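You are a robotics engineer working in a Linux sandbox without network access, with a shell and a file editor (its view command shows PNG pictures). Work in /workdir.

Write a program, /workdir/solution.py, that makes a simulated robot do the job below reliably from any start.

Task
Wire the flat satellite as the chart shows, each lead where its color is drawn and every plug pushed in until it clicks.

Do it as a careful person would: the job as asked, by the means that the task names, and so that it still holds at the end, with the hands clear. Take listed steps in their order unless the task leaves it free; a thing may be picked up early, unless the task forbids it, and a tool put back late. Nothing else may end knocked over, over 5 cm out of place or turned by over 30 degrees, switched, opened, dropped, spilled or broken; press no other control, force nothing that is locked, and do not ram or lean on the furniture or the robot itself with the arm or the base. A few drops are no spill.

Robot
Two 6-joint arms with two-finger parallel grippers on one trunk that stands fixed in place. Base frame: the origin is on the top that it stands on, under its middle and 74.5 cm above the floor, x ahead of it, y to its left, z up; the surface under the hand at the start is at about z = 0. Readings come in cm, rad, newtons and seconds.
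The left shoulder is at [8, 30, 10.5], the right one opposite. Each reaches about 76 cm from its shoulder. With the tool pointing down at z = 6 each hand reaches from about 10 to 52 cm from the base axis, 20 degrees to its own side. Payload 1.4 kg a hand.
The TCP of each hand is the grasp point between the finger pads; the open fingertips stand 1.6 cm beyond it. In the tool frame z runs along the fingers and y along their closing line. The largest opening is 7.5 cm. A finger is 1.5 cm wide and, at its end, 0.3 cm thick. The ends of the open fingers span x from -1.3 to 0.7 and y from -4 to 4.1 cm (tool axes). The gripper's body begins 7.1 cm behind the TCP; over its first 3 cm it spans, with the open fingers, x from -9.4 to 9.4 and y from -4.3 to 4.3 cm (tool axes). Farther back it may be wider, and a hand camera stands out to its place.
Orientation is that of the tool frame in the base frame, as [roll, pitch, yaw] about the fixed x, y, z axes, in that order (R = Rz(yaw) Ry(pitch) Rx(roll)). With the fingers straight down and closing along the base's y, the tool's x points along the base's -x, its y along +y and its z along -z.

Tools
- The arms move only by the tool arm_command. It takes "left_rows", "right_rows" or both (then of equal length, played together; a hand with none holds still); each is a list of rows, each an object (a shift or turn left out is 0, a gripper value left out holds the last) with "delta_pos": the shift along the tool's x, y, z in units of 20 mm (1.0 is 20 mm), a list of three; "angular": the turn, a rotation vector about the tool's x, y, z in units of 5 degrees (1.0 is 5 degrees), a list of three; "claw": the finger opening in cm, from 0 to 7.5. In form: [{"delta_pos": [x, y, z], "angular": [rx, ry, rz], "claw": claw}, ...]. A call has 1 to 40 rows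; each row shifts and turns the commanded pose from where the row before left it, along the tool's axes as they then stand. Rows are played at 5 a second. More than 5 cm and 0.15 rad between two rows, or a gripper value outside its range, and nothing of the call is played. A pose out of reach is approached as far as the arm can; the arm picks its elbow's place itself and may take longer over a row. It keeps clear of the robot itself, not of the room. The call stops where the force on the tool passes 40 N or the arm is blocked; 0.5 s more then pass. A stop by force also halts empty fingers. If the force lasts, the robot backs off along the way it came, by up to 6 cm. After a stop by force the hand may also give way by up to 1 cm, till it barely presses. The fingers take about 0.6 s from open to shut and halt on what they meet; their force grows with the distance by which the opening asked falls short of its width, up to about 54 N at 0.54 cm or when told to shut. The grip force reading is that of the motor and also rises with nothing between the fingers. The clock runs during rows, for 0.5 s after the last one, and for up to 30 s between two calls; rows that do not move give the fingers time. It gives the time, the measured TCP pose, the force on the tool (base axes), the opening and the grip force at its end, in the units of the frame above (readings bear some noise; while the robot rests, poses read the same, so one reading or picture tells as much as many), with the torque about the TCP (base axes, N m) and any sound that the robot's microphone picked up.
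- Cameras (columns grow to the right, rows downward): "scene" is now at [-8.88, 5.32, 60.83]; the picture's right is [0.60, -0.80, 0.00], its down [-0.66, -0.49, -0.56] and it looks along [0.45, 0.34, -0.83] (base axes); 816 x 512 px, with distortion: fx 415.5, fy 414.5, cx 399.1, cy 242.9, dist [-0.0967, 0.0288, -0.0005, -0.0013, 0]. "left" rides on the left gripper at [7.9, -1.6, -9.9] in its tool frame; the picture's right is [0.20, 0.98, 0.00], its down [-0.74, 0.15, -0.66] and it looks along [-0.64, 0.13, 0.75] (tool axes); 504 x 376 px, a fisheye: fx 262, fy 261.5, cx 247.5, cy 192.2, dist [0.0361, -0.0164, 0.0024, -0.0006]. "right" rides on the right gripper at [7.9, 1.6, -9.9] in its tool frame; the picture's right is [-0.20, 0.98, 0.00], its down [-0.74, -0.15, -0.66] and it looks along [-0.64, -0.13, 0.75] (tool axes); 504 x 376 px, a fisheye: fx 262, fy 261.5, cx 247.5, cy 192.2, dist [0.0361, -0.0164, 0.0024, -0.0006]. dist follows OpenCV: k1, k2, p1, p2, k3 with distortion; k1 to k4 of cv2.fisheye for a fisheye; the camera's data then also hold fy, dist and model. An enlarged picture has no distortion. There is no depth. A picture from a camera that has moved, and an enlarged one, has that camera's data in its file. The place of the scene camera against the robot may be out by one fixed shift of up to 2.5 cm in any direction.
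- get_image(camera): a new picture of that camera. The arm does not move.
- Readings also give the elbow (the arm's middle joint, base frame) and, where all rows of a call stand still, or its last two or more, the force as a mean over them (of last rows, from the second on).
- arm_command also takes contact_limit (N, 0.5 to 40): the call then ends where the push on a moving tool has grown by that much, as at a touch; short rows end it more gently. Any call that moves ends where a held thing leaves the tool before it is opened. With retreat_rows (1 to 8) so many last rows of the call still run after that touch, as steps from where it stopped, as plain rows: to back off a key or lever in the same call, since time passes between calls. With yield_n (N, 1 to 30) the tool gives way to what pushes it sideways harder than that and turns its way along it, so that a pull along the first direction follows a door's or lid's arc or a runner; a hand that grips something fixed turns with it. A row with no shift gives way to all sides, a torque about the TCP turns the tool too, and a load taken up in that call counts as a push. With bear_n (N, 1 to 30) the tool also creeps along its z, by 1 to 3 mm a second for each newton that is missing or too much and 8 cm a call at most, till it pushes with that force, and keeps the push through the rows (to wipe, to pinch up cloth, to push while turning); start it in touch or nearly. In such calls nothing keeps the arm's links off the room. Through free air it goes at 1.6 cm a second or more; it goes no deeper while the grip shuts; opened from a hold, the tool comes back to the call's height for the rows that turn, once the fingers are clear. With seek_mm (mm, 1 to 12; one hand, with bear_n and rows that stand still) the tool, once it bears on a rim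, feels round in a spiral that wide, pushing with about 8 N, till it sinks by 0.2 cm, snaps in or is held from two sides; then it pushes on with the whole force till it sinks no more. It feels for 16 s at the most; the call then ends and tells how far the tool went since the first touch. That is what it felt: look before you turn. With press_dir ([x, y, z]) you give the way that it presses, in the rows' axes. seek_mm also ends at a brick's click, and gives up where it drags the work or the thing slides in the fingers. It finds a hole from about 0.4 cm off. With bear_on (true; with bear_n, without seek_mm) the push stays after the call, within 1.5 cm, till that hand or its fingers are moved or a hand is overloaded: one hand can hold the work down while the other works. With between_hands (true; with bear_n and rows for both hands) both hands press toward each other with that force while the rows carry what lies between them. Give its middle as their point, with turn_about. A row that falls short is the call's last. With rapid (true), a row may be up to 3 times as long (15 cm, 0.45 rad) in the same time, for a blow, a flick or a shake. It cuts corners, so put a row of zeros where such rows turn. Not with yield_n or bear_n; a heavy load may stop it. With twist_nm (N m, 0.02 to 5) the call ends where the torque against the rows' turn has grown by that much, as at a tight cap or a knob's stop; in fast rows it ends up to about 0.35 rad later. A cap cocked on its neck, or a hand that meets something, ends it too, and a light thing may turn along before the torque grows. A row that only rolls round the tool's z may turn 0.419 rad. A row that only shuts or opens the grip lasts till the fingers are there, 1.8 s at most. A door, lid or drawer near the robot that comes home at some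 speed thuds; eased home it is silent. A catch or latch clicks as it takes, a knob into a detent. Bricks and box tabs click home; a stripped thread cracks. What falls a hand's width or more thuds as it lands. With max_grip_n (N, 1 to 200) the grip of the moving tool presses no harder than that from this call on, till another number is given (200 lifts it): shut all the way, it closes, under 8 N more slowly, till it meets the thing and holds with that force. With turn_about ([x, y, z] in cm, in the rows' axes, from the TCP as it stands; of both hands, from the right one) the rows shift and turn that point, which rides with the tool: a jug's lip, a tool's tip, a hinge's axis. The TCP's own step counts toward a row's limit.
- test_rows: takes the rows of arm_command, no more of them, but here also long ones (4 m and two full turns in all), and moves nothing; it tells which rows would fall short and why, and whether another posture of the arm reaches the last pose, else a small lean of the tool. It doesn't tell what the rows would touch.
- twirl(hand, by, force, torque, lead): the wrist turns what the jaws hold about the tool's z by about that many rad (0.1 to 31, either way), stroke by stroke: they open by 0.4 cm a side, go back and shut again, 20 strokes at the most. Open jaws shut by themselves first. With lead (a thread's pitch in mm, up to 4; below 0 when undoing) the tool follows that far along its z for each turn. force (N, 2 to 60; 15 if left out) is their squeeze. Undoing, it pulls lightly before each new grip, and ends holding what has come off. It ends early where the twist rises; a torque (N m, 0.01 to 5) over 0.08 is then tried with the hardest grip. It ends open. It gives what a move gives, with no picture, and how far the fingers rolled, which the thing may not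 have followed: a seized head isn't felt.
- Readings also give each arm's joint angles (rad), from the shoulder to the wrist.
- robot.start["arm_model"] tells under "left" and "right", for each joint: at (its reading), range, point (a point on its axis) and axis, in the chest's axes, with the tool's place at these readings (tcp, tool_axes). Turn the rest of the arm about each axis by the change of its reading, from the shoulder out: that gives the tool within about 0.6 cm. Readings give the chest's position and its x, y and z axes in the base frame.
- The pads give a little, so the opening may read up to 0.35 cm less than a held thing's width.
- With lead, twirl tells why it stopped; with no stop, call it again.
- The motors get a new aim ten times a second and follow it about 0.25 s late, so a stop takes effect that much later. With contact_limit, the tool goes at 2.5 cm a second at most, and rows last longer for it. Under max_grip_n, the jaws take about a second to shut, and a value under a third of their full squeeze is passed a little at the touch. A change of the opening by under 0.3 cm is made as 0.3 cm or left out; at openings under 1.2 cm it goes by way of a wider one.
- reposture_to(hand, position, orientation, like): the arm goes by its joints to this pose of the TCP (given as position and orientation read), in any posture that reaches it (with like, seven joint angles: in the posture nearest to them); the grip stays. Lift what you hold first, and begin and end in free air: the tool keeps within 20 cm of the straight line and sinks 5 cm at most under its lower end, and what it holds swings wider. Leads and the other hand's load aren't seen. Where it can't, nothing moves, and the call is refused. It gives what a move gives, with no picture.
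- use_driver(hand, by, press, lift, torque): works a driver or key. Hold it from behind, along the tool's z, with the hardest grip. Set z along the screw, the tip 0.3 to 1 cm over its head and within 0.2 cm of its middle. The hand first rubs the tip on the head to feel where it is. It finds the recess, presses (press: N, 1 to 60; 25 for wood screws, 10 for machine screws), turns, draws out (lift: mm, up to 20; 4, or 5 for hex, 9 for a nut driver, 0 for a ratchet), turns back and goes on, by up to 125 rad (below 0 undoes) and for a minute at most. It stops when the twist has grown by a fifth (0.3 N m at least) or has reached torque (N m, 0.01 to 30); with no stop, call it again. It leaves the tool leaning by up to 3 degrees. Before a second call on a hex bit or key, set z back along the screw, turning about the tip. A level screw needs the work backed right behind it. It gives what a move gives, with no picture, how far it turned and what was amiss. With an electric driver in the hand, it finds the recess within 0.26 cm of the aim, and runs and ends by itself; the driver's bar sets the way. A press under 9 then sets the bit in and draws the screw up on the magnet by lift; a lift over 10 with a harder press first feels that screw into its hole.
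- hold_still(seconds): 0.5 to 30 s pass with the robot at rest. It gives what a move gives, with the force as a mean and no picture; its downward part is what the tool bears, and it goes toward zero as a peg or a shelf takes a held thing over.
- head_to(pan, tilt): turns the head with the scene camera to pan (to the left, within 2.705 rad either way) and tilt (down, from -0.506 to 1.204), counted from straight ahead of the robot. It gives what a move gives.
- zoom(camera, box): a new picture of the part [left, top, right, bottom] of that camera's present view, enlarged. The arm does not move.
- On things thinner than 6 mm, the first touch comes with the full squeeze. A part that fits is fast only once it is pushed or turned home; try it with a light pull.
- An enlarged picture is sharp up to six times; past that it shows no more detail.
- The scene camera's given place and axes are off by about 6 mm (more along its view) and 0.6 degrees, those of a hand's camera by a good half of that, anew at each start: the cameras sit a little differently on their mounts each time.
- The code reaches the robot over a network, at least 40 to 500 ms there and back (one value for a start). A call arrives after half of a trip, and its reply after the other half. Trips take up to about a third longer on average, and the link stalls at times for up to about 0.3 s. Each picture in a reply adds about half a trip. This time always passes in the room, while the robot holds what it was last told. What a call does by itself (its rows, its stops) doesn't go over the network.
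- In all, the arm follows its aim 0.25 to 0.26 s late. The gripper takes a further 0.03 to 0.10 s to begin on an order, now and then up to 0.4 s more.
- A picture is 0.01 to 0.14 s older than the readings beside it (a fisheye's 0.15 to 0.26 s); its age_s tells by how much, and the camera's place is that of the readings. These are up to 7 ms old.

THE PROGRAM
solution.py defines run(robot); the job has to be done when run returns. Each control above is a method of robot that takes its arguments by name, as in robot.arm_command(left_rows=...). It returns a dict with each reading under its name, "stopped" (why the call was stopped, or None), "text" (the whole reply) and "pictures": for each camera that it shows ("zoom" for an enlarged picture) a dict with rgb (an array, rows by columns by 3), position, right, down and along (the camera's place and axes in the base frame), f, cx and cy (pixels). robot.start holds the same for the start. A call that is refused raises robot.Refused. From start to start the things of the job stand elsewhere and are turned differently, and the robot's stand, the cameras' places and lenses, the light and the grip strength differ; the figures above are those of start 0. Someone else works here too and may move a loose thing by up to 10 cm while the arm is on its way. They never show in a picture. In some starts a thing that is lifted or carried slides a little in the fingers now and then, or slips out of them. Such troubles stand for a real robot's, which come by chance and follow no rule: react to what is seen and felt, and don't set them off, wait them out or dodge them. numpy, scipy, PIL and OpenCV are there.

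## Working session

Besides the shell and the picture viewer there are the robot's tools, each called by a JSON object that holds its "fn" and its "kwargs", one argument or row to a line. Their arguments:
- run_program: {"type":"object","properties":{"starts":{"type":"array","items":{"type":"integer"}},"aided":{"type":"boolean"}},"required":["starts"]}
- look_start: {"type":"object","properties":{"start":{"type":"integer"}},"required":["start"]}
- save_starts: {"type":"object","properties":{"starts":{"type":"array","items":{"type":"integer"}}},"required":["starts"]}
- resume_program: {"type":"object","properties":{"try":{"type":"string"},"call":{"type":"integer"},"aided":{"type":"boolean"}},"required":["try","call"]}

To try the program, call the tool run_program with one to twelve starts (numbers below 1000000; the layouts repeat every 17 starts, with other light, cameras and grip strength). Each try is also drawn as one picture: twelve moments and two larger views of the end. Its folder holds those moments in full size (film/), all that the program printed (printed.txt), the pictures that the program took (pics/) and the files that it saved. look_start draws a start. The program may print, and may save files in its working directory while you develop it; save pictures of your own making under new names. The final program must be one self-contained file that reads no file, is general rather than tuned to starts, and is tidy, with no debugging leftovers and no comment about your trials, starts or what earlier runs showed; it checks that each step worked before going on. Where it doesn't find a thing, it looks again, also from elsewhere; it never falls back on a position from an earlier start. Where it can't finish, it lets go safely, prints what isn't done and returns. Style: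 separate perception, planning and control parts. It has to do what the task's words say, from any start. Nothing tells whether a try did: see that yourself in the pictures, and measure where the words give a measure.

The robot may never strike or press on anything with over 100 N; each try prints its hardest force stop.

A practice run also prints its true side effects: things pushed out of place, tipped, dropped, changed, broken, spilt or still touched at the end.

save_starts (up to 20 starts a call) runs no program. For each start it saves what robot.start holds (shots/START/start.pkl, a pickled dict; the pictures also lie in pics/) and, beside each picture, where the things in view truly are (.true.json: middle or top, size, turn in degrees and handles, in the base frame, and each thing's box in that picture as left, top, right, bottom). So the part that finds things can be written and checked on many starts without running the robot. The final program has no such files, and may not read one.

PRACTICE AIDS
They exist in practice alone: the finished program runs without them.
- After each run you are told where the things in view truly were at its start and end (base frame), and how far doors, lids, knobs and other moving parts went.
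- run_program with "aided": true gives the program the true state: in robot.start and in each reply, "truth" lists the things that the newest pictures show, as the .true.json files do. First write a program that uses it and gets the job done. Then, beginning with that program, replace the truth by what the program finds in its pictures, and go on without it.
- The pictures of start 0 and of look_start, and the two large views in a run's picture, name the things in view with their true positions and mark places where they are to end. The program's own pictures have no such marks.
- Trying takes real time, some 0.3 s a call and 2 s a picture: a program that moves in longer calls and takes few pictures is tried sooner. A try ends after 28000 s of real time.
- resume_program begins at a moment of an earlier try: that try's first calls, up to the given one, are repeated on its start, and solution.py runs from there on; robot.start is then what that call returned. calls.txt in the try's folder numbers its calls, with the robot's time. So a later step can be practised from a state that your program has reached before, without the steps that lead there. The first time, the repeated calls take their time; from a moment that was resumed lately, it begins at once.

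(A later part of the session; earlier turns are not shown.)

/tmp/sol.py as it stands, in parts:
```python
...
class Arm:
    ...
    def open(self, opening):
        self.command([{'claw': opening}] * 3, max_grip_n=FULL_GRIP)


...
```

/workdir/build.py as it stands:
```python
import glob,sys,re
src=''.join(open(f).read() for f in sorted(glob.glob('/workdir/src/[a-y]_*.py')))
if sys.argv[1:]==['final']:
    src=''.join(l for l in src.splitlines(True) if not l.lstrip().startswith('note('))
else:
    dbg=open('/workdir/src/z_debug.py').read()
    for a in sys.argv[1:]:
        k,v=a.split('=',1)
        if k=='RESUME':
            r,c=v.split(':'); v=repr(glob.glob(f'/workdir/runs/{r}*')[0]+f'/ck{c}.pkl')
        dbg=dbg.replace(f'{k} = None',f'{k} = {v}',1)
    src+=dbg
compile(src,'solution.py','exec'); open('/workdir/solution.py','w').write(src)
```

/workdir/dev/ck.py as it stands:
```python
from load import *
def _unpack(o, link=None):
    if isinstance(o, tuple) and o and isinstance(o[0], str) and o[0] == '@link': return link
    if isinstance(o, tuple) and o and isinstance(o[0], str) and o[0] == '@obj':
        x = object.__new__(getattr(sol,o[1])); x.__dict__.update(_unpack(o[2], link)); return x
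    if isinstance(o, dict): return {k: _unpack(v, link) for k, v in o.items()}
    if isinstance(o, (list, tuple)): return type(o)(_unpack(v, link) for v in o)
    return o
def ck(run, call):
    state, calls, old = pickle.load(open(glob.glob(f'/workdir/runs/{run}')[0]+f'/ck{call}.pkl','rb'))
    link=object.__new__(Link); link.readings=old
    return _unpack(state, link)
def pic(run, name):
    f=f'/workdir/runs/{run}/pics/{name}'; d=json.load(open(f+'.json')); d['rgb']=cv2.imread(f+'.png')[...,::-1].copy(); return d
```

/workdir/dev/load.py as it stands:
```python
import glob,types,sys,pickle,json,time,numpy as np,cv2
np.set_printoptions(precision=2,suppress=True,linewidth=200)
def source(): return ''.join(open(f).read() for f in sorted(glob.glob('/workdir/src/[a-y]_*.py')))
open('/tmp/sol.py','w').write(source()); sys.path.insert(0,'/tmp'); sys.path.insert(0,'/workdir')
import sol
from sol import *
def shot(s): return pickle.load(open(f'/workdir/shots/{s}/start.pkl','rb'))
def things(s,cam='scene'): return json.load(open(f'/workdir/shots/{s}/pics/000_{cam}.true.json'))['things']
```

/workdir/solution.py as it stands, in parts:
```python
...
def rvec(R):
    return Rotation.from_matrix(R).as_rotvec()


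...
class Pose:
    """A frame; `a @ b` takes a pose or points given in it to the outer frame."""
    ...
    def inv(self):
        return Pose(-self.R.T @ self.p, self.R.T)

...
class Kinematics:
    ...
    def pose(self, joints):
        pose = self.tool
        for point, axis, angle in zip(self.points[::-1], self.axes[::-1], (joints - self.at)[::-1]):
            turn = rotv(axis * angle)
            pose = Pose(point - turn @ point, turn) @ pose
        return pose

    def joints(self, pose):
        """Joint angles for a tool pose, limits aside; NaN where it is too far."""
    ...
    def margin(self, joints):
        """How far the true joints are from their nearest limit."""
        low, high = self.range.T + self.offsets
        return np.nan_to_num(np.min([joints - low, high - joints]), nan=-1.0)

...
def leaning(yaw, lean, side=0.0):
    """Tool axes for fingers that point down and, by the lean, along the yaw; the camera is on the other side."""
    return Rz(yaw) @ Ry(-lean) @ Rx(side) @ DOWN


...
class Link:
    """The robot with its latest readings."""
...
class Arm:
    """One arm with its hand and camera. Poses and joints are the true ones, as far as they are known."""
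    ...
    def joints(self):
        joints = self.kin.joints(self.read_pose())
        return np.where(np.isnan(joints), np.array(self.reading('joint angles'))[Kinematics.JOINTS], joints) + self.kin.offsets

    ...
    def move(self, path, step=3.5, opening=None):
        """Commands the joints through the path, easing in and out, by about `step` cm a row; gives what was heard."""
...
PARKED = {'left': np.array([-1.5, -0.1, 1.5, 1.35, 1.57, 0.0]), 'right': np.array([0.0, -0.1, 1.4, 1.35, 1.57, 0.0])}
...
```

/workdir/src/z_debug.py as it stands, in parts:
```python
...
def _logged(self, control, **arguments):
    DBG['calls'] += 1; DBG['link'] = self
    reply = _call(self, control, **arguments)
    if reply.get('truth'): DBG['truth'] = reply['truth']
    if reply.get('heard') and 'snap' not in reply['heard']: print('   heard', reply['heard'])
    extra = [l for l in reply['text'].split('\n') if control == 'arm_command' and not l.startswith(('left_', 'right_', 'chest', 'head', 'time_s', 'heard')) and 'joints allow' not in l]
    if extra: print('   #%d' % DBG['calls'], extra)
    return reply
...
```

```bash
cd /workdir; for s in 0 1 2 4 7 8 10 11; do echo "--- $s"; grep "^With\|^While\|^Not\|missed\|stopped in\|heard\|Error" runs/017_start$s/printed.txt | cut -c1-130 | uniq -c; done
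cat > dev/tipstats.py <<'E'
import sys,re,glob
for f in sorted(sum((glob.glob(f'/workdir/runs/{a}/log.txt') or glob.glob(f'/workdir/runs/{a}/printed.txt') for a in sys.argv[1:]),[])):
    L=open(f).read().split('\n'); print(f.split('/')[-2])
    last=None; lag=0; intip=False
    for l in L:
        m=re.search(r' held \[(.*?)\] th (\S+) \[',l)
        if 'tip err' in l:
            intip=True; v=[float(x) for x in re.search(r'lag \[(.*?)\]',l)[1].split()]; lag=max(lag,(v[3]**2+v[4]**2)**.5)
        elif m:
            cur=[float(x) for x in m[1].split()]+[float(m[2])]
            if intip: print('  %s (%.2f %.2f %3.0f) -> (%.2f %.2f %3.0f) lag %.1f'%(l.split()[1],last[0],last[2],last[3],cur[0],cur[2],cur[3],lag))
            intip=False; lag=0; last=cur
        elif l.startswith('With') and intip:
            print('  (%.2f %.2f %3.0f) -> FAIL lag %.1f'%(last[0],last[2],last[3],lag),l[:100]); intip=False; lag=0
E
python3 dev/tipstats.py '017_*'
```

```text
--- 0
      1    #183 ['stops so far: 1, the hardest at 53 N', 'stopped in row 3 (left hand): the force on the tool passed its limit at 53 N (th
      1 With the orange lead: the left arm stopped: stopped in row 3 (left hand): the force on the tool passed its limit at 53 N (the read
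      1 399s #221 missed  TRUE [23.4, 24.5, 5.3] yaw -200 tilt 1
      1 417s #231 missed  TRUE [23.7, 24.5, 5.9] yaw -200 tilt 1
      1 446s #247 missed  TRUE [23.5, 24.5, 5.3] yaw -199 tilt 2
      1 479s #264 missed  TRUE [23.5, 24.5, 5.4] yaw -200 tilt 2
      1 With the orange lead: the orange plug did not click into COMPUTER POWER.
      2 With the orange lead: the fingers missed the plug.
      1 With the orange lead: the orange plug is not where it was seen.
--- 1
      1 483s #305 missed  TRUE [33.8, 24.4, 5.3] yaw -88 tilt 12
      1 497s #314 missed  TRUE [33.7, 24.3, 5.9] yaw -87 tilt 12
      1 512s #325 missed  TRUE [33.8, 24.4, 5.3] yaw -88 tilt 11
      1 525s #334 missed  TRUE [33.9, 24.4, 5.7] yaw -88 tilt 12
      1 With the orange lead: the orange plug did not click into COMPUTER POWER.
      1 602s #387 missed  TRUE [33.9, 24.5, 5.4] yaw -186 tilt 15
      1 615s #396 missed  TRUE [34.0, 24.5, 5.6] yaw -187 tilt 17
      1 628s #405 missed  TRUE [34.1, 24.3, 5.9] yaw -188 tilt 11
      1 With the orange lead: the lids are not plain to see.
      1 With the orange lead: the plug is not plain to see in the fingers.
      1    #460 ['stopped in row 6 (left hand): the held thing left the tool; the commanded pose is now the measured one']
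      1 With the orange lead: the left arm stopped: stopped in row 6 (left hand): the held thing left the tool; the commanded pose is now 
      1    #588 ['stops so far: 1, the hardest at 40 N', 'stopped in row 1 (left hand): the force on the tool passed its limit at 40 N (th
      1 With the red lead: the left arm stopped: stopped in row 1 (left hand): the force on the tool passed its limit at 40 N (the reading
--- 2
      1 With the yellow lead: no yellow plug was found where it can be taken.
      4 With the green lead: the green plug is not where it was seen.
--- 4
      1    #71 ['stopped in row 3 (left hand): the held thing left the tool; the commanded pose is now the measured one']
      1 With the yellow lead: the left arm stopped: stopped in row 3 (left hand): the held thing left the tool; the commanded pose is now 
      1 With the blue lead: there is no free way.
      1 While setting the plug down: there is no free way.
      1 With the blue lead: there is no free way.
      1 While setting the plug down: there is no free way.
      1 With the blue lead: there is no free way.
      1 While setting the plug down: there is no free way.
      1 With the blue lead: there is no free way.
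--- 7
      1 90s #47 missed  TRUE [35.2, 25.0, 5.9] yaw -179 tilt 2
      1 With the blue lead: the fingers missed the plug.
      4 With the green lead: there is no free way.
--- 8
      1 514s #293 missed  TRUE [33.6, 24.4, 5.9] yaw -267 tilt 1
--- 10
      1 146s #89 missed  TRUE [45.1, 15.2, 5.9] yaw -223 tilt 3
      2 With the red lead: the fingers missed the plug.
      3 With the red lead: the red plug is not under the fingers.
--- 11
      1    #90 ['stopped in row 4 (left hand): the held thing left the tool; the commanded pose is now the measured one']
      1 With the yellow lead: the left arm stopped: stopped in row 4 (left hand): the held thing left the tool; the commanded pose is now 
      1    #122 ['stopped in row 3 (left hand): the held thing left the tool; the commanded pose is now the measured one']
      1 With the yellow lead: the left arm stopped: stopped in row 3 (left hand): the held thing left the tool; the commanded pose is now 
      1    #153 ['stopped in row 4 (left hand): the held thing left the tool; the commanded pose is now the measured one']
      1 With the yellow lead: the left arm stopped: stopped in row 4 (left hand): the held thing left the tool; the commanded pose is now 
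      1    #175 ['stopped in row 3 (left hand): the held thing left the tool; the commanded pose is now the measured one']
      1 With the yellow lead: the left arm stopped: stopped in row 3 (left hand): the held thing left the tool; the commanded pose is now 
      1 376s #254 missed  TRUE [40.4, 9.4, 5.9] yaw -168 tilt 5
      1 630s #417 missed  TRUE [28.3, 14.4, 5.9] yaw -136 tilt 1
      1 With the red lead: the fingers missed the plug.
      1 While lifting the hand: a pose is out of reach.
017_start0
  #37 (0.93 1.33  87) -> (0.07 2.16  25) lag 3.2
  #76 (0.84 1.04  64) -> (0.19 1.61  31) lag 5.4
  #114 (1.13 1.06  88) -> (0.50 1.69  30) lag 6.3
  #156 (0.51 0.95  80) -> (-0.22 1.73  41) lag 7.8
  #168 (-0.22 1.73  41) -> (-0.32 1.80  30) lag 8.9
  #206 (1.06 1.33  86) -> (0.26 2.01  22) lag 4.3
017_start1
  #39 (0.87 1.14  84) -> (0.23 1.83  24) lag 3.4
  #78 (0.83 1.99  60) -> (0.30 2.32  35) lag 4.6
  #89 (0.30 2.32  35) -> (0.11 2.33  29) lag 4.9
  #131 (0.83 1.79  82) -> (0.32 2.34  28) lag 2.7
  #174 (1.21 1.17  72) -> (0.78 1.50  34) lag 5.8
  #186 (0.78 1.50  34) -> (0.68 1.52  29) lag 5.8
  #227 (0.98 1.43  84) -> (0.26 2.02  17) lag 3.4
  #289 (1.10 1.10  94) -> (0.31 2.04  31) lag 4.2
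  #367 (0.95 1.54  94) -> (0.19 2.36  38) lag 3.4
  #377 (0.19 2.36  38) -> (-0.20 2.63  31) lag 4.0
  #436 (1.06 1.24  21) -> (0.94 1.20  18) lag 1.3
  (1.33 1.02 102) -> FAIL lag 3.9 With the orange lead: the left arm stopped: stopped in row 6 (left hand): the held thing left the to
  #486 (1.21 1.14  89) -> (0.60 1.63  28) lag 4.8
  #526 (1.18 1.35  82) -> (0.66 1.89  28) lag 4.2
  #565 (1.11 1.44  84) -> (0.45 1.99  20) lag 3.0
017_start10
  #36 (1.03 1.13  88) -> (0.28 1.94  21) lag 3.0
  #76 (0.94 1.43  66) -> (0.09 2.02  25) lag 6.0
  #152 (0.96 1.42  78) -> (0.46 1.91  27) lag 4.0
  #209 (0.92 1.15  59) -> (0.57 1.47  35) lag 6.0
  #221 (0.57 1.47  35) -> (0.43 1.53  28) lag 5.7
  #260 (0.98 1.46  84) -> (0.23 2.02  16) lag 3.2
  #298 (0.96 1.62  61) -> (0.48 1.94  30) lag 4.6
  #339 (1.33 1.44  81) -> (0.82 2.01  27) lag 2.5
  #382 (0.55 1.19  85) -> (-0.06 1.97  29) lag 3.7
017_start11
  #37 (1.12 1.43  86) -> (0.42 2.10  20) lag 2.8
  #85 (1.82 1.46  96) -> (0.89 2.74  43) lag 3.5
  (0.89 2.74  43) -> FAIL lag 1.7 With the yellow lead: the left arm stopped: stopped in row 4 (left hand): the held thing left the to
  #116 (0.74 2.08  84) -> (0.08 2.80  34) lag 2.7
  (0.08 2.80  34) -> FAIL lag 3.0 With the yellow lead: the left arm stopped: stopped in row 3 (left hand): the held thing left the to
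  #147 (0.74 1.61  81) -> (0.15 2.36  40) lag 4.7
  (0.15 2.36  40) -> FAIL lag 3.3 With the yellow lead: the left arm stopped: stopped in row 4 (left hand): the held thing left the to
  (0.67 1.37  73) -> FAIL lag 4.0 With the yellow lead: the left arm stopped: stopped in row 3 (left hand): the held thing left the to
  #201 (0.84 1.42  80) -> (0.38 1.68  13) lag 4.2
  #241 (0.62 1.73  50) -> (0.33 2.00  32) lag 7.2
  #293 (1.16 1.42  85) -> (0.52 2.11  24) lag 3.0
  #331 (1.04 1.37  86) -> (0.33 2.15  32) lag 4.8
  #368 (1.01 1.67  79) -> (0.33 2.27  13) lag 3.9
  #405 (1.00 1.51  80) -> (0.44 2.11  23) lag 3.6
017_start2
  #92 (1.05 1.35  84) -> (0.34 1.87  17) lag 3.3
  #147 (1.23 1.43  85) -> (0.56 2.11  36) lag 5.1
  #158 (0.56 2.11  36) -> (0.21 2.26  25) lag 4.8
  #198 (0.96 1.19  88) -> (0.33 1.82  24) lag 3.4
  #241 (0.53 1.48  62) -> (-0.01 1.86  26) lag 6.1
  #281 (1.10 1.30  86) -> (0.35 1.94  17) lag 3.8
  #320 (0.81 1.38  72) -> (0.19 1.52  23) lag 5.4
  #358 (1.04 1.33  82) -> (0.39 1.96  20) lag 3.0
017_start4
  #36 (1.06 1.23  86) -> (0.29 1.94  20) lag 3.6
  (0.82 1.56  63) -> FAIL lag 7.4 With the yellow lead: the left arm stopped: stopped in row 3 (left hand): the held thing left the to
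  #97 (0.71 1.37  75) -> (0.16 1.65  26) lag 6.1
017_start7
  #36 (0.97 1.49  84) -> (0.29 1.99  14) lag 3.1
  #86 (0.73 1.05  76) -> (0.07 1.40  29) lag 8.0
  #129 (0.77 1.33  75) -> (0.39 1.60  22) lag 5.6
  #180 (0.71 1.55  83) -> (-0.10 2.16  18) lag 3.8
  #215 (0.84 1.39  84) -> (0.24 1.72  16) lag 3.1
  #252 (1.11 1.47  84) -> (0.36 2.05  34) lag 6.8
  #264 (0.36 2.05  34) -> (0.14 2.09  21) lag 6.7
  #302 (0.80 1.51  74) -> (0.33 1.90  24) lag 5.1
017_start8
  #37 (1.07 1.17  85) -> (0.36 1.72  23) lag 3.0
  #77 (0.77 1.55  65) -> (0.33 2.06  37) lag 4.8
  #88 (0.33 2.06  37) -> (-0.36 2.33  20) lag 5.1
  #133 (1.42 1.57  93) -> (0.78 2.37  35) lag 3.4
  #144 (0.78 2.37  35) -> (0.39 2.48  11) lag 3.2
  #191 (1.46 1.40  82) -> (0.87 2.05  34) lag 5.0
  #203 (0.87 2.05  34) -> (0.61 2.19  21) lag 6.4
  #245 (1.22 1.10  87) -> (0.55 1.78  26) lag 2.6
  #284 (1.02 0.81  80) -> (0.25 1.45  28) lag 7.1
  #329 (1.35 1.24  83) -> (0.81 1.80  23) lag 2.8
  #367 (1.33 1.28  83) -> (0.76 1.80  28) lag 3.2
  #405 (1.12 1.30  82) -> (0.49 1.93  24) lag 2.8
  #442 (1.18 1.39  81) -> (0.46 2.22  29) lag 3.2
```

```bash
cd /workdir && sed -i "s/and 'joints allow' not in l\]/and 'joints allow' not in l and 'stops so far' not in l]/" src/z_debug.py; grep -v "stops so far: 1, the hardest at 53 N'\]" runs/017_start0/printed.txt | awk '/#17[3-9] /,/#298/' | grep -v "offsets\| tip err" | cut -c1-190 | head -90
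```

```text
311s #173 sight 64 [-0.   -0.01  0.04] [-0.08 -0.04  0.24]
311s #174 held [-0.37  0.07  1.88] th 32.3 [0.94 0.25 1.  ] w 1.36 at [24.42 19.96  7.31] tilt 2 TRUE [23.2, 19.7, 7.3] yaw -146 tilt 3
315s #175 aim [-0.02 -0.18  0.24]
317s #176 aim [ 0.05 -0.02  0.02]
317s #176 before push  TRUE [23.4, 19.6, 6.3] yaw -145 tilt 1
319s #177  push [ 0.05 -0.04 -0.35] F [-0.2, 0.8, 7.2] 
321s #178  push [ 0.   -0.03 -0.75] F [-2.0, 2.8, 12.6] 
323s #179  push [ 0.01 -0.04 -1.24] F [-3.9, 2.0, 14.8] snap
   #180 ["left hand out of reach, approached as far as the arm can: row 1 (row 1: the arm would meet the robot's body; short by 0.3 cm and 0.017 rad)"]
   #182 ["left hand out of reach, approached as far as the arm can: row 1 (row 1: the arm would meet the robot's body; short by 0.8 cm and 0.0 rad)"]
The blue plug clicked into COMPUTER LINK.
327s #182 ========= orange ['POWER A', 'COMPUTER POWER'] real 629
   #183 ['stops so far: 1, the hardest at 53 N', 'stopped in row 3 (left hand): the force on the tool passed its limit at 53 N (the readings are from after the stop); the commanded pose is n
With the orange lead: the left arm stopped: stopped in row 3 (left hand): the force on the tool passed its limit at 53 N (the readings are from after the stop); the commanded pose is now the
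330s #184 ========= orange ['POWER A', 'COMPUTER POWER'] real 632
334s #186 hand sees orange [16.74 51.55  1.02] yaw 152 s0.17 TRUE [16.3, 51.0, 0.8] yaw -208 tilt 89; 
334s #186 grasp left (True, -0.2, 0, 0) [16.74 51.55  1.02]
339s #188 hand sees orange [16.93 51.6   1.04] yaw 152 s0.59 TRUE [16.3, 51.0, 0.8] yaw -208 tilt 89; [17.66 53.78  1.31] yaw 166 s0.47 TRUE [17.2, 53.2, 0.8] yaw -194 tilt 90; 
341s #190 refine [16.84 51.7   1.07] d [-0.09  0.09  0.02] yaw 152 rise 5 [1.   0.02 1.  ]  TRUE [16.3, 51.0, 0.8] yaw -208 tilt 89
345s #192 down err [ 0.06 -0.05  0.22] held [0.85 0.01 1.23] th 83 F [0.7, -1.6, 5.6]
354s #196 held [1.06 0.12 1.33] th 86.5 [0.97 0.44 0.5 ] w 1.34 at [21.64 41.2   6.55] tilt 60 TRUE [21.0, 40.8, 6.6] yaw -94 tilt 55
371s #206 held [0.26 0.03 2.01] th 22.1 [1.   0.5  0.88] w 1.36 at [21.62 40.17  7.72] tilt 4 TRUE [21.0, 39.7, 7.7] yaw -100 tilt 6
376s #208 sight 61 [-0.07  0.02 -0.03] [ 0.22  0.06 -0.1 ]
376s #209 held [0.39 0.01 1.72] th 21.0 [1.   0.47 0.71] w 1.36 at [24.43 24.94  7.99] tilt 2 TRUE [23.7, 24.7, 7.8] yaw -199 tilt 1
380s #211 sight 56 [-0.07  0.01 -0.04] [ 0.3  -0.03 -0.02]
380s #212 held [0.33 0.01 1.86] th 22.1 [1.   0.37 1.  ] w 1.36 at [24.72 24.82  6.35] tilt 0 TRUE [23.9, 24.6, 6.3] yaw -200 tilt 1
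384s #213 aim [ 0.02 -0.05 -0.04]
384s #213 before push  TRUE [23.6, 24.4, 6.1] yaw -200 tilt 1
386s #214  push [-0.1  -0.01 -0.32] F [1.5, -0.2, 7.4] 
388s #215  push [-0.09  0.04 -0.54] F [-2.4, -0.3, 15.5] 
390s #216  push [-0.08  0.04 -0.58] F [-2.6, -0.9, 15.2] 
392s #217  push [-0.08  0.04 -0.58] F [-2.5, -0.9, 15.6] 
393s #218  push [-0.08  0.05 -0.59] F [-2.1, -0.9, 14.3] 
395s #219  push [-0.08  0.05 -0.59] F [-2.0, -0.1, 15.7] 
397s #220  push [-0.08  0.05 -0.59] F [-2.9, 0.1, 15.1] 
399s #221  push [-0.09  0.06 -0.61] F [-2.9, 0.2, 15.5] 
399s #221 missed  TRUE [23.4, 24.5, 5.3] yaw -200 tilt 1
402s #223 sight 70 [-0.03  0.06 -0.04] [ 0.28  0.04 -0.04]
402s #224 held [ 0.4  -0.03  1.68] th 21.2 [1.   0.65 0.75] w 1.36 at [24.36 24.73 10.97] tilt 1 TRUE [23.6, 24.5, 10.8] yaw -200 tilt 1
406s #226 sight 75 [-0.01  0.09 -0.03] [0.27 0.04 0.02]
406s #227 held [0.42 0.05 1.71] th 21.3 [1.   0.64 0.8 ] w 1.36 at [24.36 24.8  10.7 ] tilt 0 TRUE [23.6, 24.5, 10.5] yaw -200 tilt 2
410s #228 aim [-0.67  0.26 -0.11]
413s #229 aim [-0.01  0.   -0.03]
413s #229 before push  TRUE [23.7, 24.5, 6.0] yaw -200 tilt 2
415s #230  push [ 0.01 -0.02  0.18] F [-1.9, 0.5, 10.9] 
417s #231  push [-0.02  0.02 -0.01] F [-2.4, 1.1, 19.3] 
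417s #231 missed  TRUE [23.7, 24.5, 5.9] yaw -200 tilt 1
420s #233 sight 71 [-0.02  0.08 -0.01] [ 0.25  0.02 -0.03]
420s #234 held [0.38 0.02 1.69] th 21.1 [1.   0.64 0.8 ] w 1.36 at [24.52 24.78 11.09] tilt 1 TRUE [23.7, 24.5, 10.9] yaw -200 tilt 2
424s #236 sight 57 [-0.05  0.03 -0.03] [0.24 0.01 0.04]
424s #237 held [0.37 0.02 1.78] th 22.0 [1.   0.38 0.83] w 1.36 at [24.61 24.78  6.44] tilt 1 TRUE [23.8, 24.5, 6.3] yaw -200 tilt 2
428s #238 aim [-0.08 -0.04  0.01]
431s #239 aim [ 0.05 -0.04 -0.01]
431s #239 before push  TRUE [23.7, 24.5, 6.0] yaw -199 tilt 1
433s #240  push [0.05 0.02 0.1 ] F [-3.2, 1.3, 10.5] 
435s #241  push [-0.12  0.02 -0.53] F [-3.4, 1.2, 12.9] 
437s #242  push [-0.14  0.01 -0.61] F [-3.9, 1.1, 13.3] 
438s #243  push [-0.14  0.01 -0.61] F [-3.1, 0.6, 12.8] 
440s #244  push [-0.14  0.01 -0.62] F [-3.4, 1.4, 13.3] 
442s #245  push [-0.13  0.01 -0.62] F [-4.1, 0.7, 14.2] 
444s #246  push [-0.13  0.01 -0.62] F [-3.3, 1.5, 14.5] 
446s #247  push [-0.13  0.01 -0.62] F [-3.1, 1.6, 13.8] 
446s #247 missed  TRUE [23.5, 24.5, 5.3] yaw -199 tilt 2
450s #249 sight 68 [-0.01  0.09 -0.02] [ 0.23  0.02 -0.04]
450s #250 held [0.32 0.02 1.83] th 23.6 [1.   0.69 1.  ] w 1.36 at [24.53 24.68 14.89] tilt 1 TRUE [23.6, 24.4, 14.8] yaw -200 tilt 3
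454s #252 sight 74 [-0.03  0.02 -0.01] [ 0.2  -0.01 -0.02]
454s #253 held [ 0.38 -0.01  1.74] th 22.9 [0.97 0.64 0.81] w 1.36 at [24.32 24.81 10.53] tilt 1 TRUE [23.5, 24.6, 10.4] yaw -200 tilt 2
459s #254 aim [-1.28  0.37  0.13]
462s #255 aim [-0.3   0.09 -0.01]
464s #256 aim [-0.06 -0.    0.04]
464s #256 before push  TRUE [23.6, 24.5, 6.1] yaw -200 tilt 2
466s #257  push [-0.13 -0.03 -0.25] F [-0.6, -0.1, 7.9] 
468s #258  push [-0.14 -0.01 -0.32] F [0.5, 0.7, 10.6] 
470s #259  push [-0.14 -0.01 -0.32] F [0.2, 1.2, 9.8] 
472s #260  push [-0.14 -0.01 -0.32] F [0.0, 0.1, 9.9] 
474s #261  push [-0.14 -0.01 -0.32] F [0.2, 1.3, 10.0] 
476s #262  push [-0.14 -0.01 -0.32] F [-0.4, 1.1, 8.5] 
478s #263  push [-0.13 -0.01 -0.32] F [0.5, -0.7, 10.0] 
479s #264  push [-0.13 -0.01 -0.32] F [-0.6, -0.3, 9.8] 
479s #264 missed  TRUE [23.5, 24.5, 5.4] yaw -200 tilt 2
With the orange lead: the orange plug did not click into COMPUTER POWER.
486s #266 lay [13.7   2.76  3.62]
496s #271 ========= orange ['POWER A', 'COMPUTER POWER'] real 1018
497s #273 hand sees orange [30.14 22.28  1.18] yaw 95 s0.31 TRUE [28.8, 22.0, 1.4] yaw -268 tilt 90; [22.09 17.49  4.96] yaw -152 s0.28 TRUE [21.2, 17.0, 4.4] yaw 29 tilt 90; [30.26  8.32  0
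497s #273 grasp left (True, -0.1, 0, 0) [30.14 22.28  1.18]
499s #275 hand sees orange [30.17 22.33  1.06] yaw 95 s0.34 TRUE [28.8, 22.0, 1.4] yaw -268 tilt 90; [22.14 17.6   4.99] yaw -151 s0.29 TRUE [21.2, 17.0, 4.4] yaw 29 tilt 90; [30.39  7.94  0
501s #277 refine [30.11 22.39  1.25] d [-0.06  0.06  0.19] yaw 96 rise 7 [0.96 0.36 0.89]  TRUE [28.8, 22.0, 1.4] yaw -268 tilt 90
510s #282 down err [-4.65 -1.4  12.98] held [ 0.04  3.51 14.23] th 104 F [1.4, -0.6, 1.1]
With the orange lead: the fingers missed the plug.
514s #284 ========= orange ['POWER A', 'COMPUTER POWER'] real 1040
```

View /workdir/runs/017_start8/film.png

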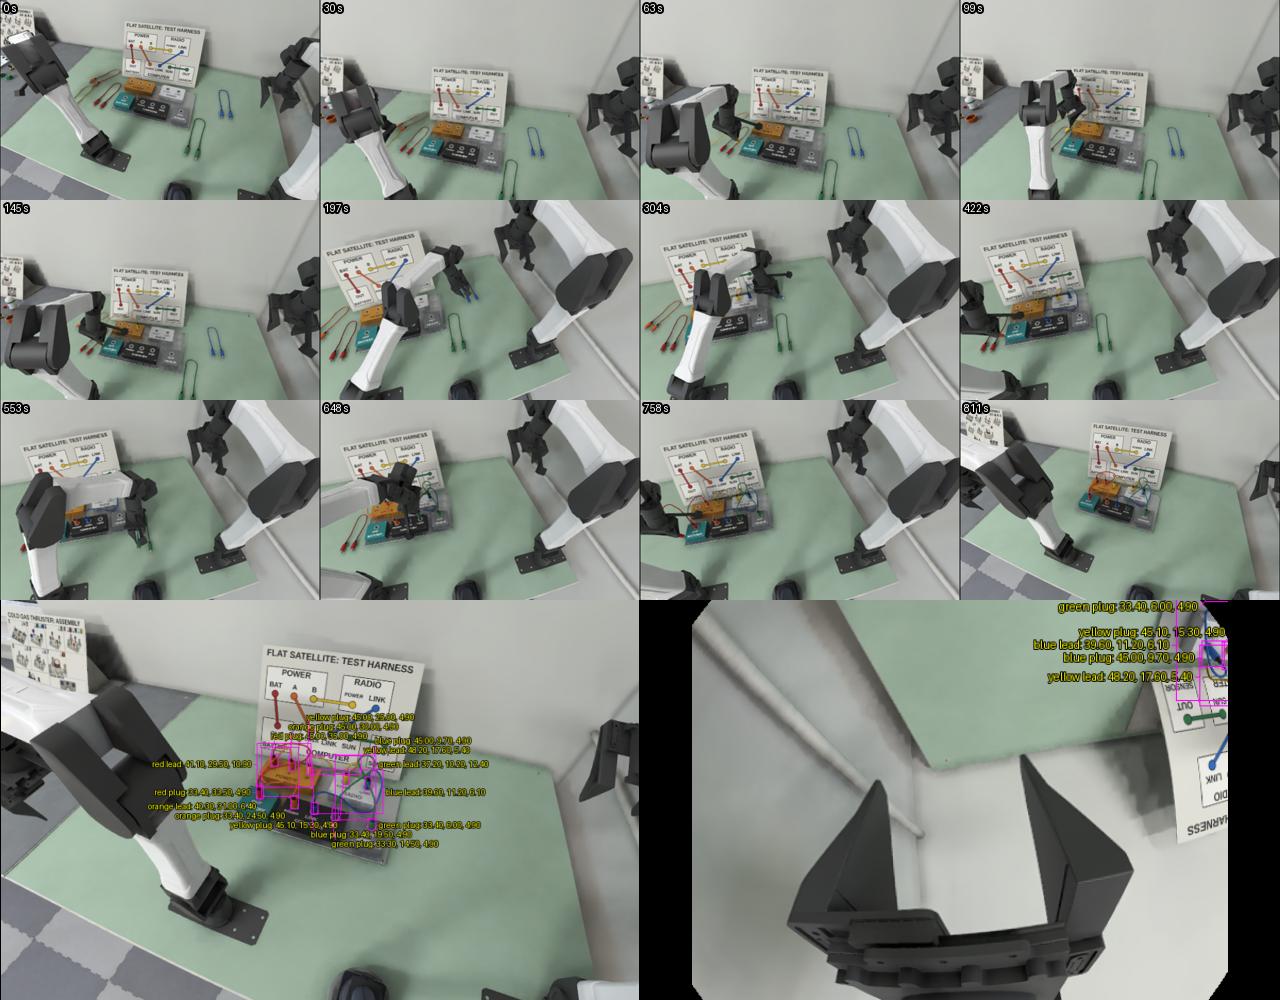

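```bash
cd /workdir && cat > exp_probe.py <<'E'

import pickle, time
def run(robot):
    link = Link(robot); L, R = Arm(link, 'left'), Arm(link, 'right')
    for arm in (R, L):
        arm.move([arm.joints() - [0, 0.2, 0, 0, 0, 0], PARKED[arm.side] * [0, 1, 1, 1, 1, 1]], opening=2.7)
    rng = np.random.default_rng(int(abs(robot.start['left_force'][0] * 100 + robot.start['right_position'][0] * 1000)))
    kin, out, t0 = L.kin, [], time.time()
    while time.time() - t0 < 150:
        if rng.random() < 0.6:
            az, r = rng.uniform(-1.4, 1.4), rng.uniform(4, 16); az0, r0 = az, 30
        else:
            az, r = rng.uniform(-1.95, -1.35), rng.uniform(18, 56); az0, r0 = -0.9, r
        z, turn, lean, side = rng.choice([1.8, 1.8, 5, 7, 9, 14]), rng.uniform(-1.9, 1.9), rng.uniform(-0.4, 0.5), rng.normal(0, 0.1)
        def at(az, r): return kin.joints(Pose([*(kin.base + r * np.array([np.cos(az), np.sin(az)])), z], leaning(az + turn, lean, side)))
        path = [at(a, b) for a, b in zip(np.linspace(az0, az, 34), np.linspace(r0, r, 34))]
        path = list(itertools.takewhile(lambda q: kin.margin(q) > 0.02, path))
        if len(path) < 12: continue
        path = list(np.linspace(L.aim, path[0], 6)[1:-1]) + path
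        poses = [kin.pose(q) for q in [L.aim] + path]
        rows = [{'delta_pos': ((a.inv() @ b).p / 2).tolist(), 'angular': (np.degrees(rvec((a.inv() @ b).R)) / 5).tolist()} for a, b in zip(poses, poses[1:])]
        try: reply = robot.test_rows(left_rows=rows)
        except robot.Refused as e: print(e); continue
        out.append((np.array(path), reply['text']))
        if len(out) == 1: print(list(reply))
    pickle.dump(out, open('probe.pkl', 'wb')); print(len(out))
E
python3 build.py final && cat exp_probe.py >> solution.py && cp runs/017_start0/calls.txt /tmp/c0.txt && ls runs/017_start0/film runs/017_start0/pics | head -20
```

```text
runs/017_start0/film:
00_0s.png
01_18s.png
02_53s.png
03_77s.png
04_99s.png
05_129s.png
06_176s.png
07_220s.png
08_277s.png
09_345s.png
10_479s.png
11_556s.png

runs/017_start0/pics:
000_left.json
000_left.png
000_right.json
000_right.png
000_scene.json
```

{"fn": "run_program", "kwargs": {
  "starts": [0,1,2],
  "aided": true
}}

```text
start 0: the program ran to its end; ended at 94 s after 257 calls; force stops 0; side effects: none; picture: runs/018_start0/film.png
truly, at the start (base frame, cm): red lead middle [23.2, 46.8, 0.5]; red plug middle [13.0, 46.2, 0.7], turned -74.0 degrees; red plug middle [14.3, 42.3, 0.7], turned -75.0 degrees; orange lead middle [25.8, 48.6, 0.4]; orange plug middle [17.7, 55.0, 0.8], turned -115.0 degrees; orange plug middle [16.3, 51.0, 0.8], turned -119.0 degrees; yellow lead middle [16.1, 63.6, 0.3]; yellow plug middle [6.8, 59.7, 0.8], turned -55.0 degrees; yellow plug middle [9.2, 56.2, 0.8], turned -55.0 degrees; blue lead middle [34.5, -13.8, 0.3]; blue plug middle [24.5, -12.9, 0.8], turned -83.0 degrees; blue plug middle [24.9, -17.0, 0.8], turned -83.0 degrees; green lead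 middle [24.6, -6.9, 0.3]; green plug middle [14.4, -6.7, 0.8], turned -79.0 degrees; green plug middle [15.2, -10.8, 0.8], turned -79.0 degrees; wiring chart middle [50.8, 19.3, 13.3], turned -91.0 degrees
truly, at the end (base frame, cm): red lead middle [23.2, 46.8, 0.5]; orange lead middle [25.8, 48.6, 0.4]; yellow lead middle [16.1, 63.6, 0.3]; yellow plug middle [6.8, 59.7, 0.8], turned -55.0 degrees; yellow plug middle [9.2, 56.2, 0.8], turned -55.0 degrees; blue lead middle [34.5, -13.8, 0.3]; blue plug middle [24.5, -12.9, 0.8], turned -83.0 degrees; blue plug middle [24.9, -17.0, 0.8], turned -83.0 degrees; green lead middle [24.6, -6.9, 0.3]; green plug middle [14.4, -6.7, 0.8], turned -79.0 degrees; green plug middle [15.2, -10.8, 0.8], turned -79.0 degrees; wiring chart middle [50.8, 19.3, 13.3], turned -91.0 degrees
['stopped', 'text', 'left hand would fall short', 'truth', 'pictures']
255

start 1: the program ran to its end; ended at 51 s after 386 calls; force stops 0; side effects: none; picture: runs/018_start1/film.png
truly, at the start (base frame, cm): red lead middle [23.8, 35.5, 0.6]; red plug middle [14.6, 34.1, 0.8], turned -69.0 degrees; red plug middle [16.1, 30.2, 0.8], turned -69.0 degrees; orange lead middle [44.0, 49.2, 0.3]; orange plug middle [35.5, 54.6, 0.8], turned -110.0 degrees; orange plug middle [34.1, 50.6, 0.8], turned -110.0 degrees; yellow lead middle [36.7, 65.8, 0.3]; yellow plug middle [27.3, 69.4, 0.8], turned -99.0 degrees; yellow plug middle [26.7, 65.2, 0.8], turned -99.0 degrees; blue lead middle [47.1, -11.6, 0.3]; blue plug middle [37.5, -14.6, 0.8], turned -61.0 degrees; blue plug middle [39.6, -18.3, 0.8], turned -61.0 degrees; green lead middle [30.2, -10.0, 0.3]; green plug middle [23.3, -2.6, 0.8], turned -125.0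 degrees; green plug middle [20.9, -6.1, 0.8], turned -125.0 degrees
truly, at the end (base frame, cm): red lead middle [23.8, 35.5, 0.6]; red plug middle [14.6, 34.1, 0.8], turned -69.0 degrees; red plug middle [16.1, 30.2, 0.8], turned -69.0 degrees; orange lead middle [44.0, 49.2, 0.3]; orange plug middle [35.5, 54.6, 0.8], turned -110.0 degrees; orange plug middle [34.1, 50.6, 0.8], turned -110.0 degrees; yellow lead middle [36.7, 65.8, 0.3]; yellow plug middle [27.3, 69.4, 0.8], turned -99.0 degrees; yellow plug middle [26.7, 65.2, 0.8], turned -99.0 degrees; blue lead middle [47.1, -11.6, 0.3]; blue plug middle [37.5, -14.6, 0.8], turned -61.0 degrees; blue plug middle [39.6, -18.3, 0.8], turned -61.0 degrees; green lead middle [30.2, -10.0, 0.3]; green plug middle [23.3, -2.6, 0.8], turned -125.0 degrees; green plug middle [20.9, -6.1, 0.8], turned -125.0 degrees; wiring chart middle [62.6, 16.0, 13.3], turned -91.0 degrees
['stopped', 'text', 'left hand would fall short', 'truth', 'pictures']
384

start 2: the program ran to its end; ended at 93 s after 286 calls; force stops 0; side effects: none; picture: runs/018_start2/film.png
truly, at the start (base frame, cm): red lead middle [26.0, 38.9, 0.5]; red plug middle [16.9, 35.3, 0.8], turned -64.0 degrees; red plug middle [18.8, 31.5, 0.8], turned -64.0 degrees; orange lead middle [28.3, 42.7, 0.6]; orange plug middle [20.8, 49.3, 0.8], turned -123.0 degrees; orange plug middle [18.5, 45.8, 0.8], turned -123.0 degrees; yellow lead middle [48.4, 75.8, 0.3]; yellow plug middle [39.4, 71.2, 0.8], turned -51.0 degrees; yellow plug middle [42.0, 68.0, 0.8], turned -51.0 degrees; blue lead middle [24.9, -16.5, 0.3]; blue plug middle [16.6, -10.8, 0.8], turned -113.0 degrees; blue plug middle [15.0, -14.6, 0.8], turned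 -113.0 degrees; green lead middle [29.4, -0.1, 0.5]; green plug middle [21.1, 6.2, 0.8], turned -109.0 degrees; green plug middle [19.8, 2.2, 0.8], turned -109.0 degrees; heater collar middle [35.5, 103.0, 1.4], turned -90.0 degrees
truly, at the end (base frame, cm): red lead middle [26.0, 38.9, 0.5]; red plug middle [16.9, 35.3, 0.8], turned -64.0 degrees; red plug middle [18.8, 31.5, 0.8], turned -64.0 degrees; orange lead middle [28.3, 42.7, 0.6]; orange plug middle [20.8, 49.3, 0.8], turned -123.0 degrees; orange plug middle [18.5, 45.8, 0.8], turned -123.0 degrees; yellow lead middle [48.4, 75.8, 0.3]; yellow plug middle [39.4, 71.2, 0.8], turned -51.0 degrees; yellow plug middle [42.0, 68.0, 0.8], turned -51.0 degrees; blue lead middle [24.9, -16.5, 0.3]; blue plug middle [16.6, -10.8, 0.8], turned -113.0 degrees; blue plug middle [15.0, -14.6, 0.8], turned -113.0 degrees; green lead middle [29.4, -0.1, 0.5]; green plug middle [21.1, 6.2, 0.8], turned -109.0 degrees; green plug middle [19.8, 2.2, 0.8], turned -109.0 degrees; wiring chart middle [61.8, 24.7, 13.3], turned -88.0 degrees
['stopped', 'text', 'every row is in reach', 'truth', 'pictures']
284
```

```bash
cd /workdir/dev && python3 - <<'E'
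from ck import *
import re,collections
D=sum((pickle.load(open(f'../runs/018_start{s}/probe.pkl','rb')) for s in (0,1,2)),[])
print(collections.Counter(re.sub(r'[\d.]+','N',t)[:170] for p,t in D).most_common(12))
for p,t in D[:6]: print(len(p),t)
E
grep -h "out of reach" ../runs/017_*/printed.txt | sed 's/.*(row [0-9]*: //; s/; short.*//' | sort | uniq -c
```

```text
[('every row is in reach', 422), ("left hand would fall short: row N (row N: the arm would meet the robot's body; short by N cm and N rad; no clear posture reaches the last pose from here; it does with the", 40), ("left hand would fall short: row N, N, N, N, N, N, N (row N: the arm would meet the robot's body; short by N cm and N rad; no clear posture reaches the last pose from here", 39), ("left hand would fall short: row N, N, N, N, N, N, N, N (row N: the arm would meet the robot's body; short by N cm and N rad; no clear posture reaches the last pose from h", 36), ("left hand would fall short: row N, N, N, N, N, N, N, N, N (row N: the arm would meet the robot's body; short by N cm and N rad; no clear posture reaches the last pose fro", 28), ("left hand would fall short: row N, N, N, N, N, N (row N: the arm would meet the robot's body; short by N cm and N rad; no clear posture reaches the last pose from here)", 27), ("left hand would fall short: row N, N, N, N (row N: the arm would meet the robot's body; short by N cm and N rad; no clear posture reaches the last pose from here; it does", 26), ("left hand would fall short: row N, N, N, N, N (row N: the arm would meet the robot's body; short by N cm and N rad; no clear posture reaches the last pose from here)", 24), ("left hand would fall short: row N, N, N (row N: the arm would meet the robot's body; short by N cm and N rad; no clear posture reaches the last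 pose from here; it does wi", 23), ("left hand would fall short: row N, N (row N: the arm would meet the robot's body; short by N cm and N rad; no clear posture reaches the last pose from here; it does with ", 22), ("left hand would fall short: row N, N, N, N, N (row N: the arm would meet the robot's body; short by N cm and N rad; no clear posture reaches the last pose from here; it d", 21), ("left hand would fall short: row N, N, N, N, N, N, N, N, N, N, N (row N: the arm would meet the robot's body; short by N cm and N rad; no clear posture reaches the last po", 21)]
38 left hand would fall short: row 29, 30, 31, 32, 33, 34, 35, 36, 37, 38 (row 29: the arm would meet the robot's body; short by 1.1 cm and 0.0 rad; no clear posture reaches the last pose from here)
30 every row is in reach
36 left hand would fall short: row 20, 21, 22, 23, 24, 25, 26, 27, 28, 29, 30, 31, 32, 33, 34, 35, 36 (row 20: the arm would meet the robot's body; short by 0.9 cm and 0.0 rad; no clear posture reaches the last pose from here)
38 every row is in reach
38 every row is in reach
38 every row is in reach
      1 While lifting the hand: a pose is out of reach.
      7 joint 4 at its end (1 is at the shoulder)
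      1 the arm would meet the other arm
     12 the arm would meet the robot's body
```

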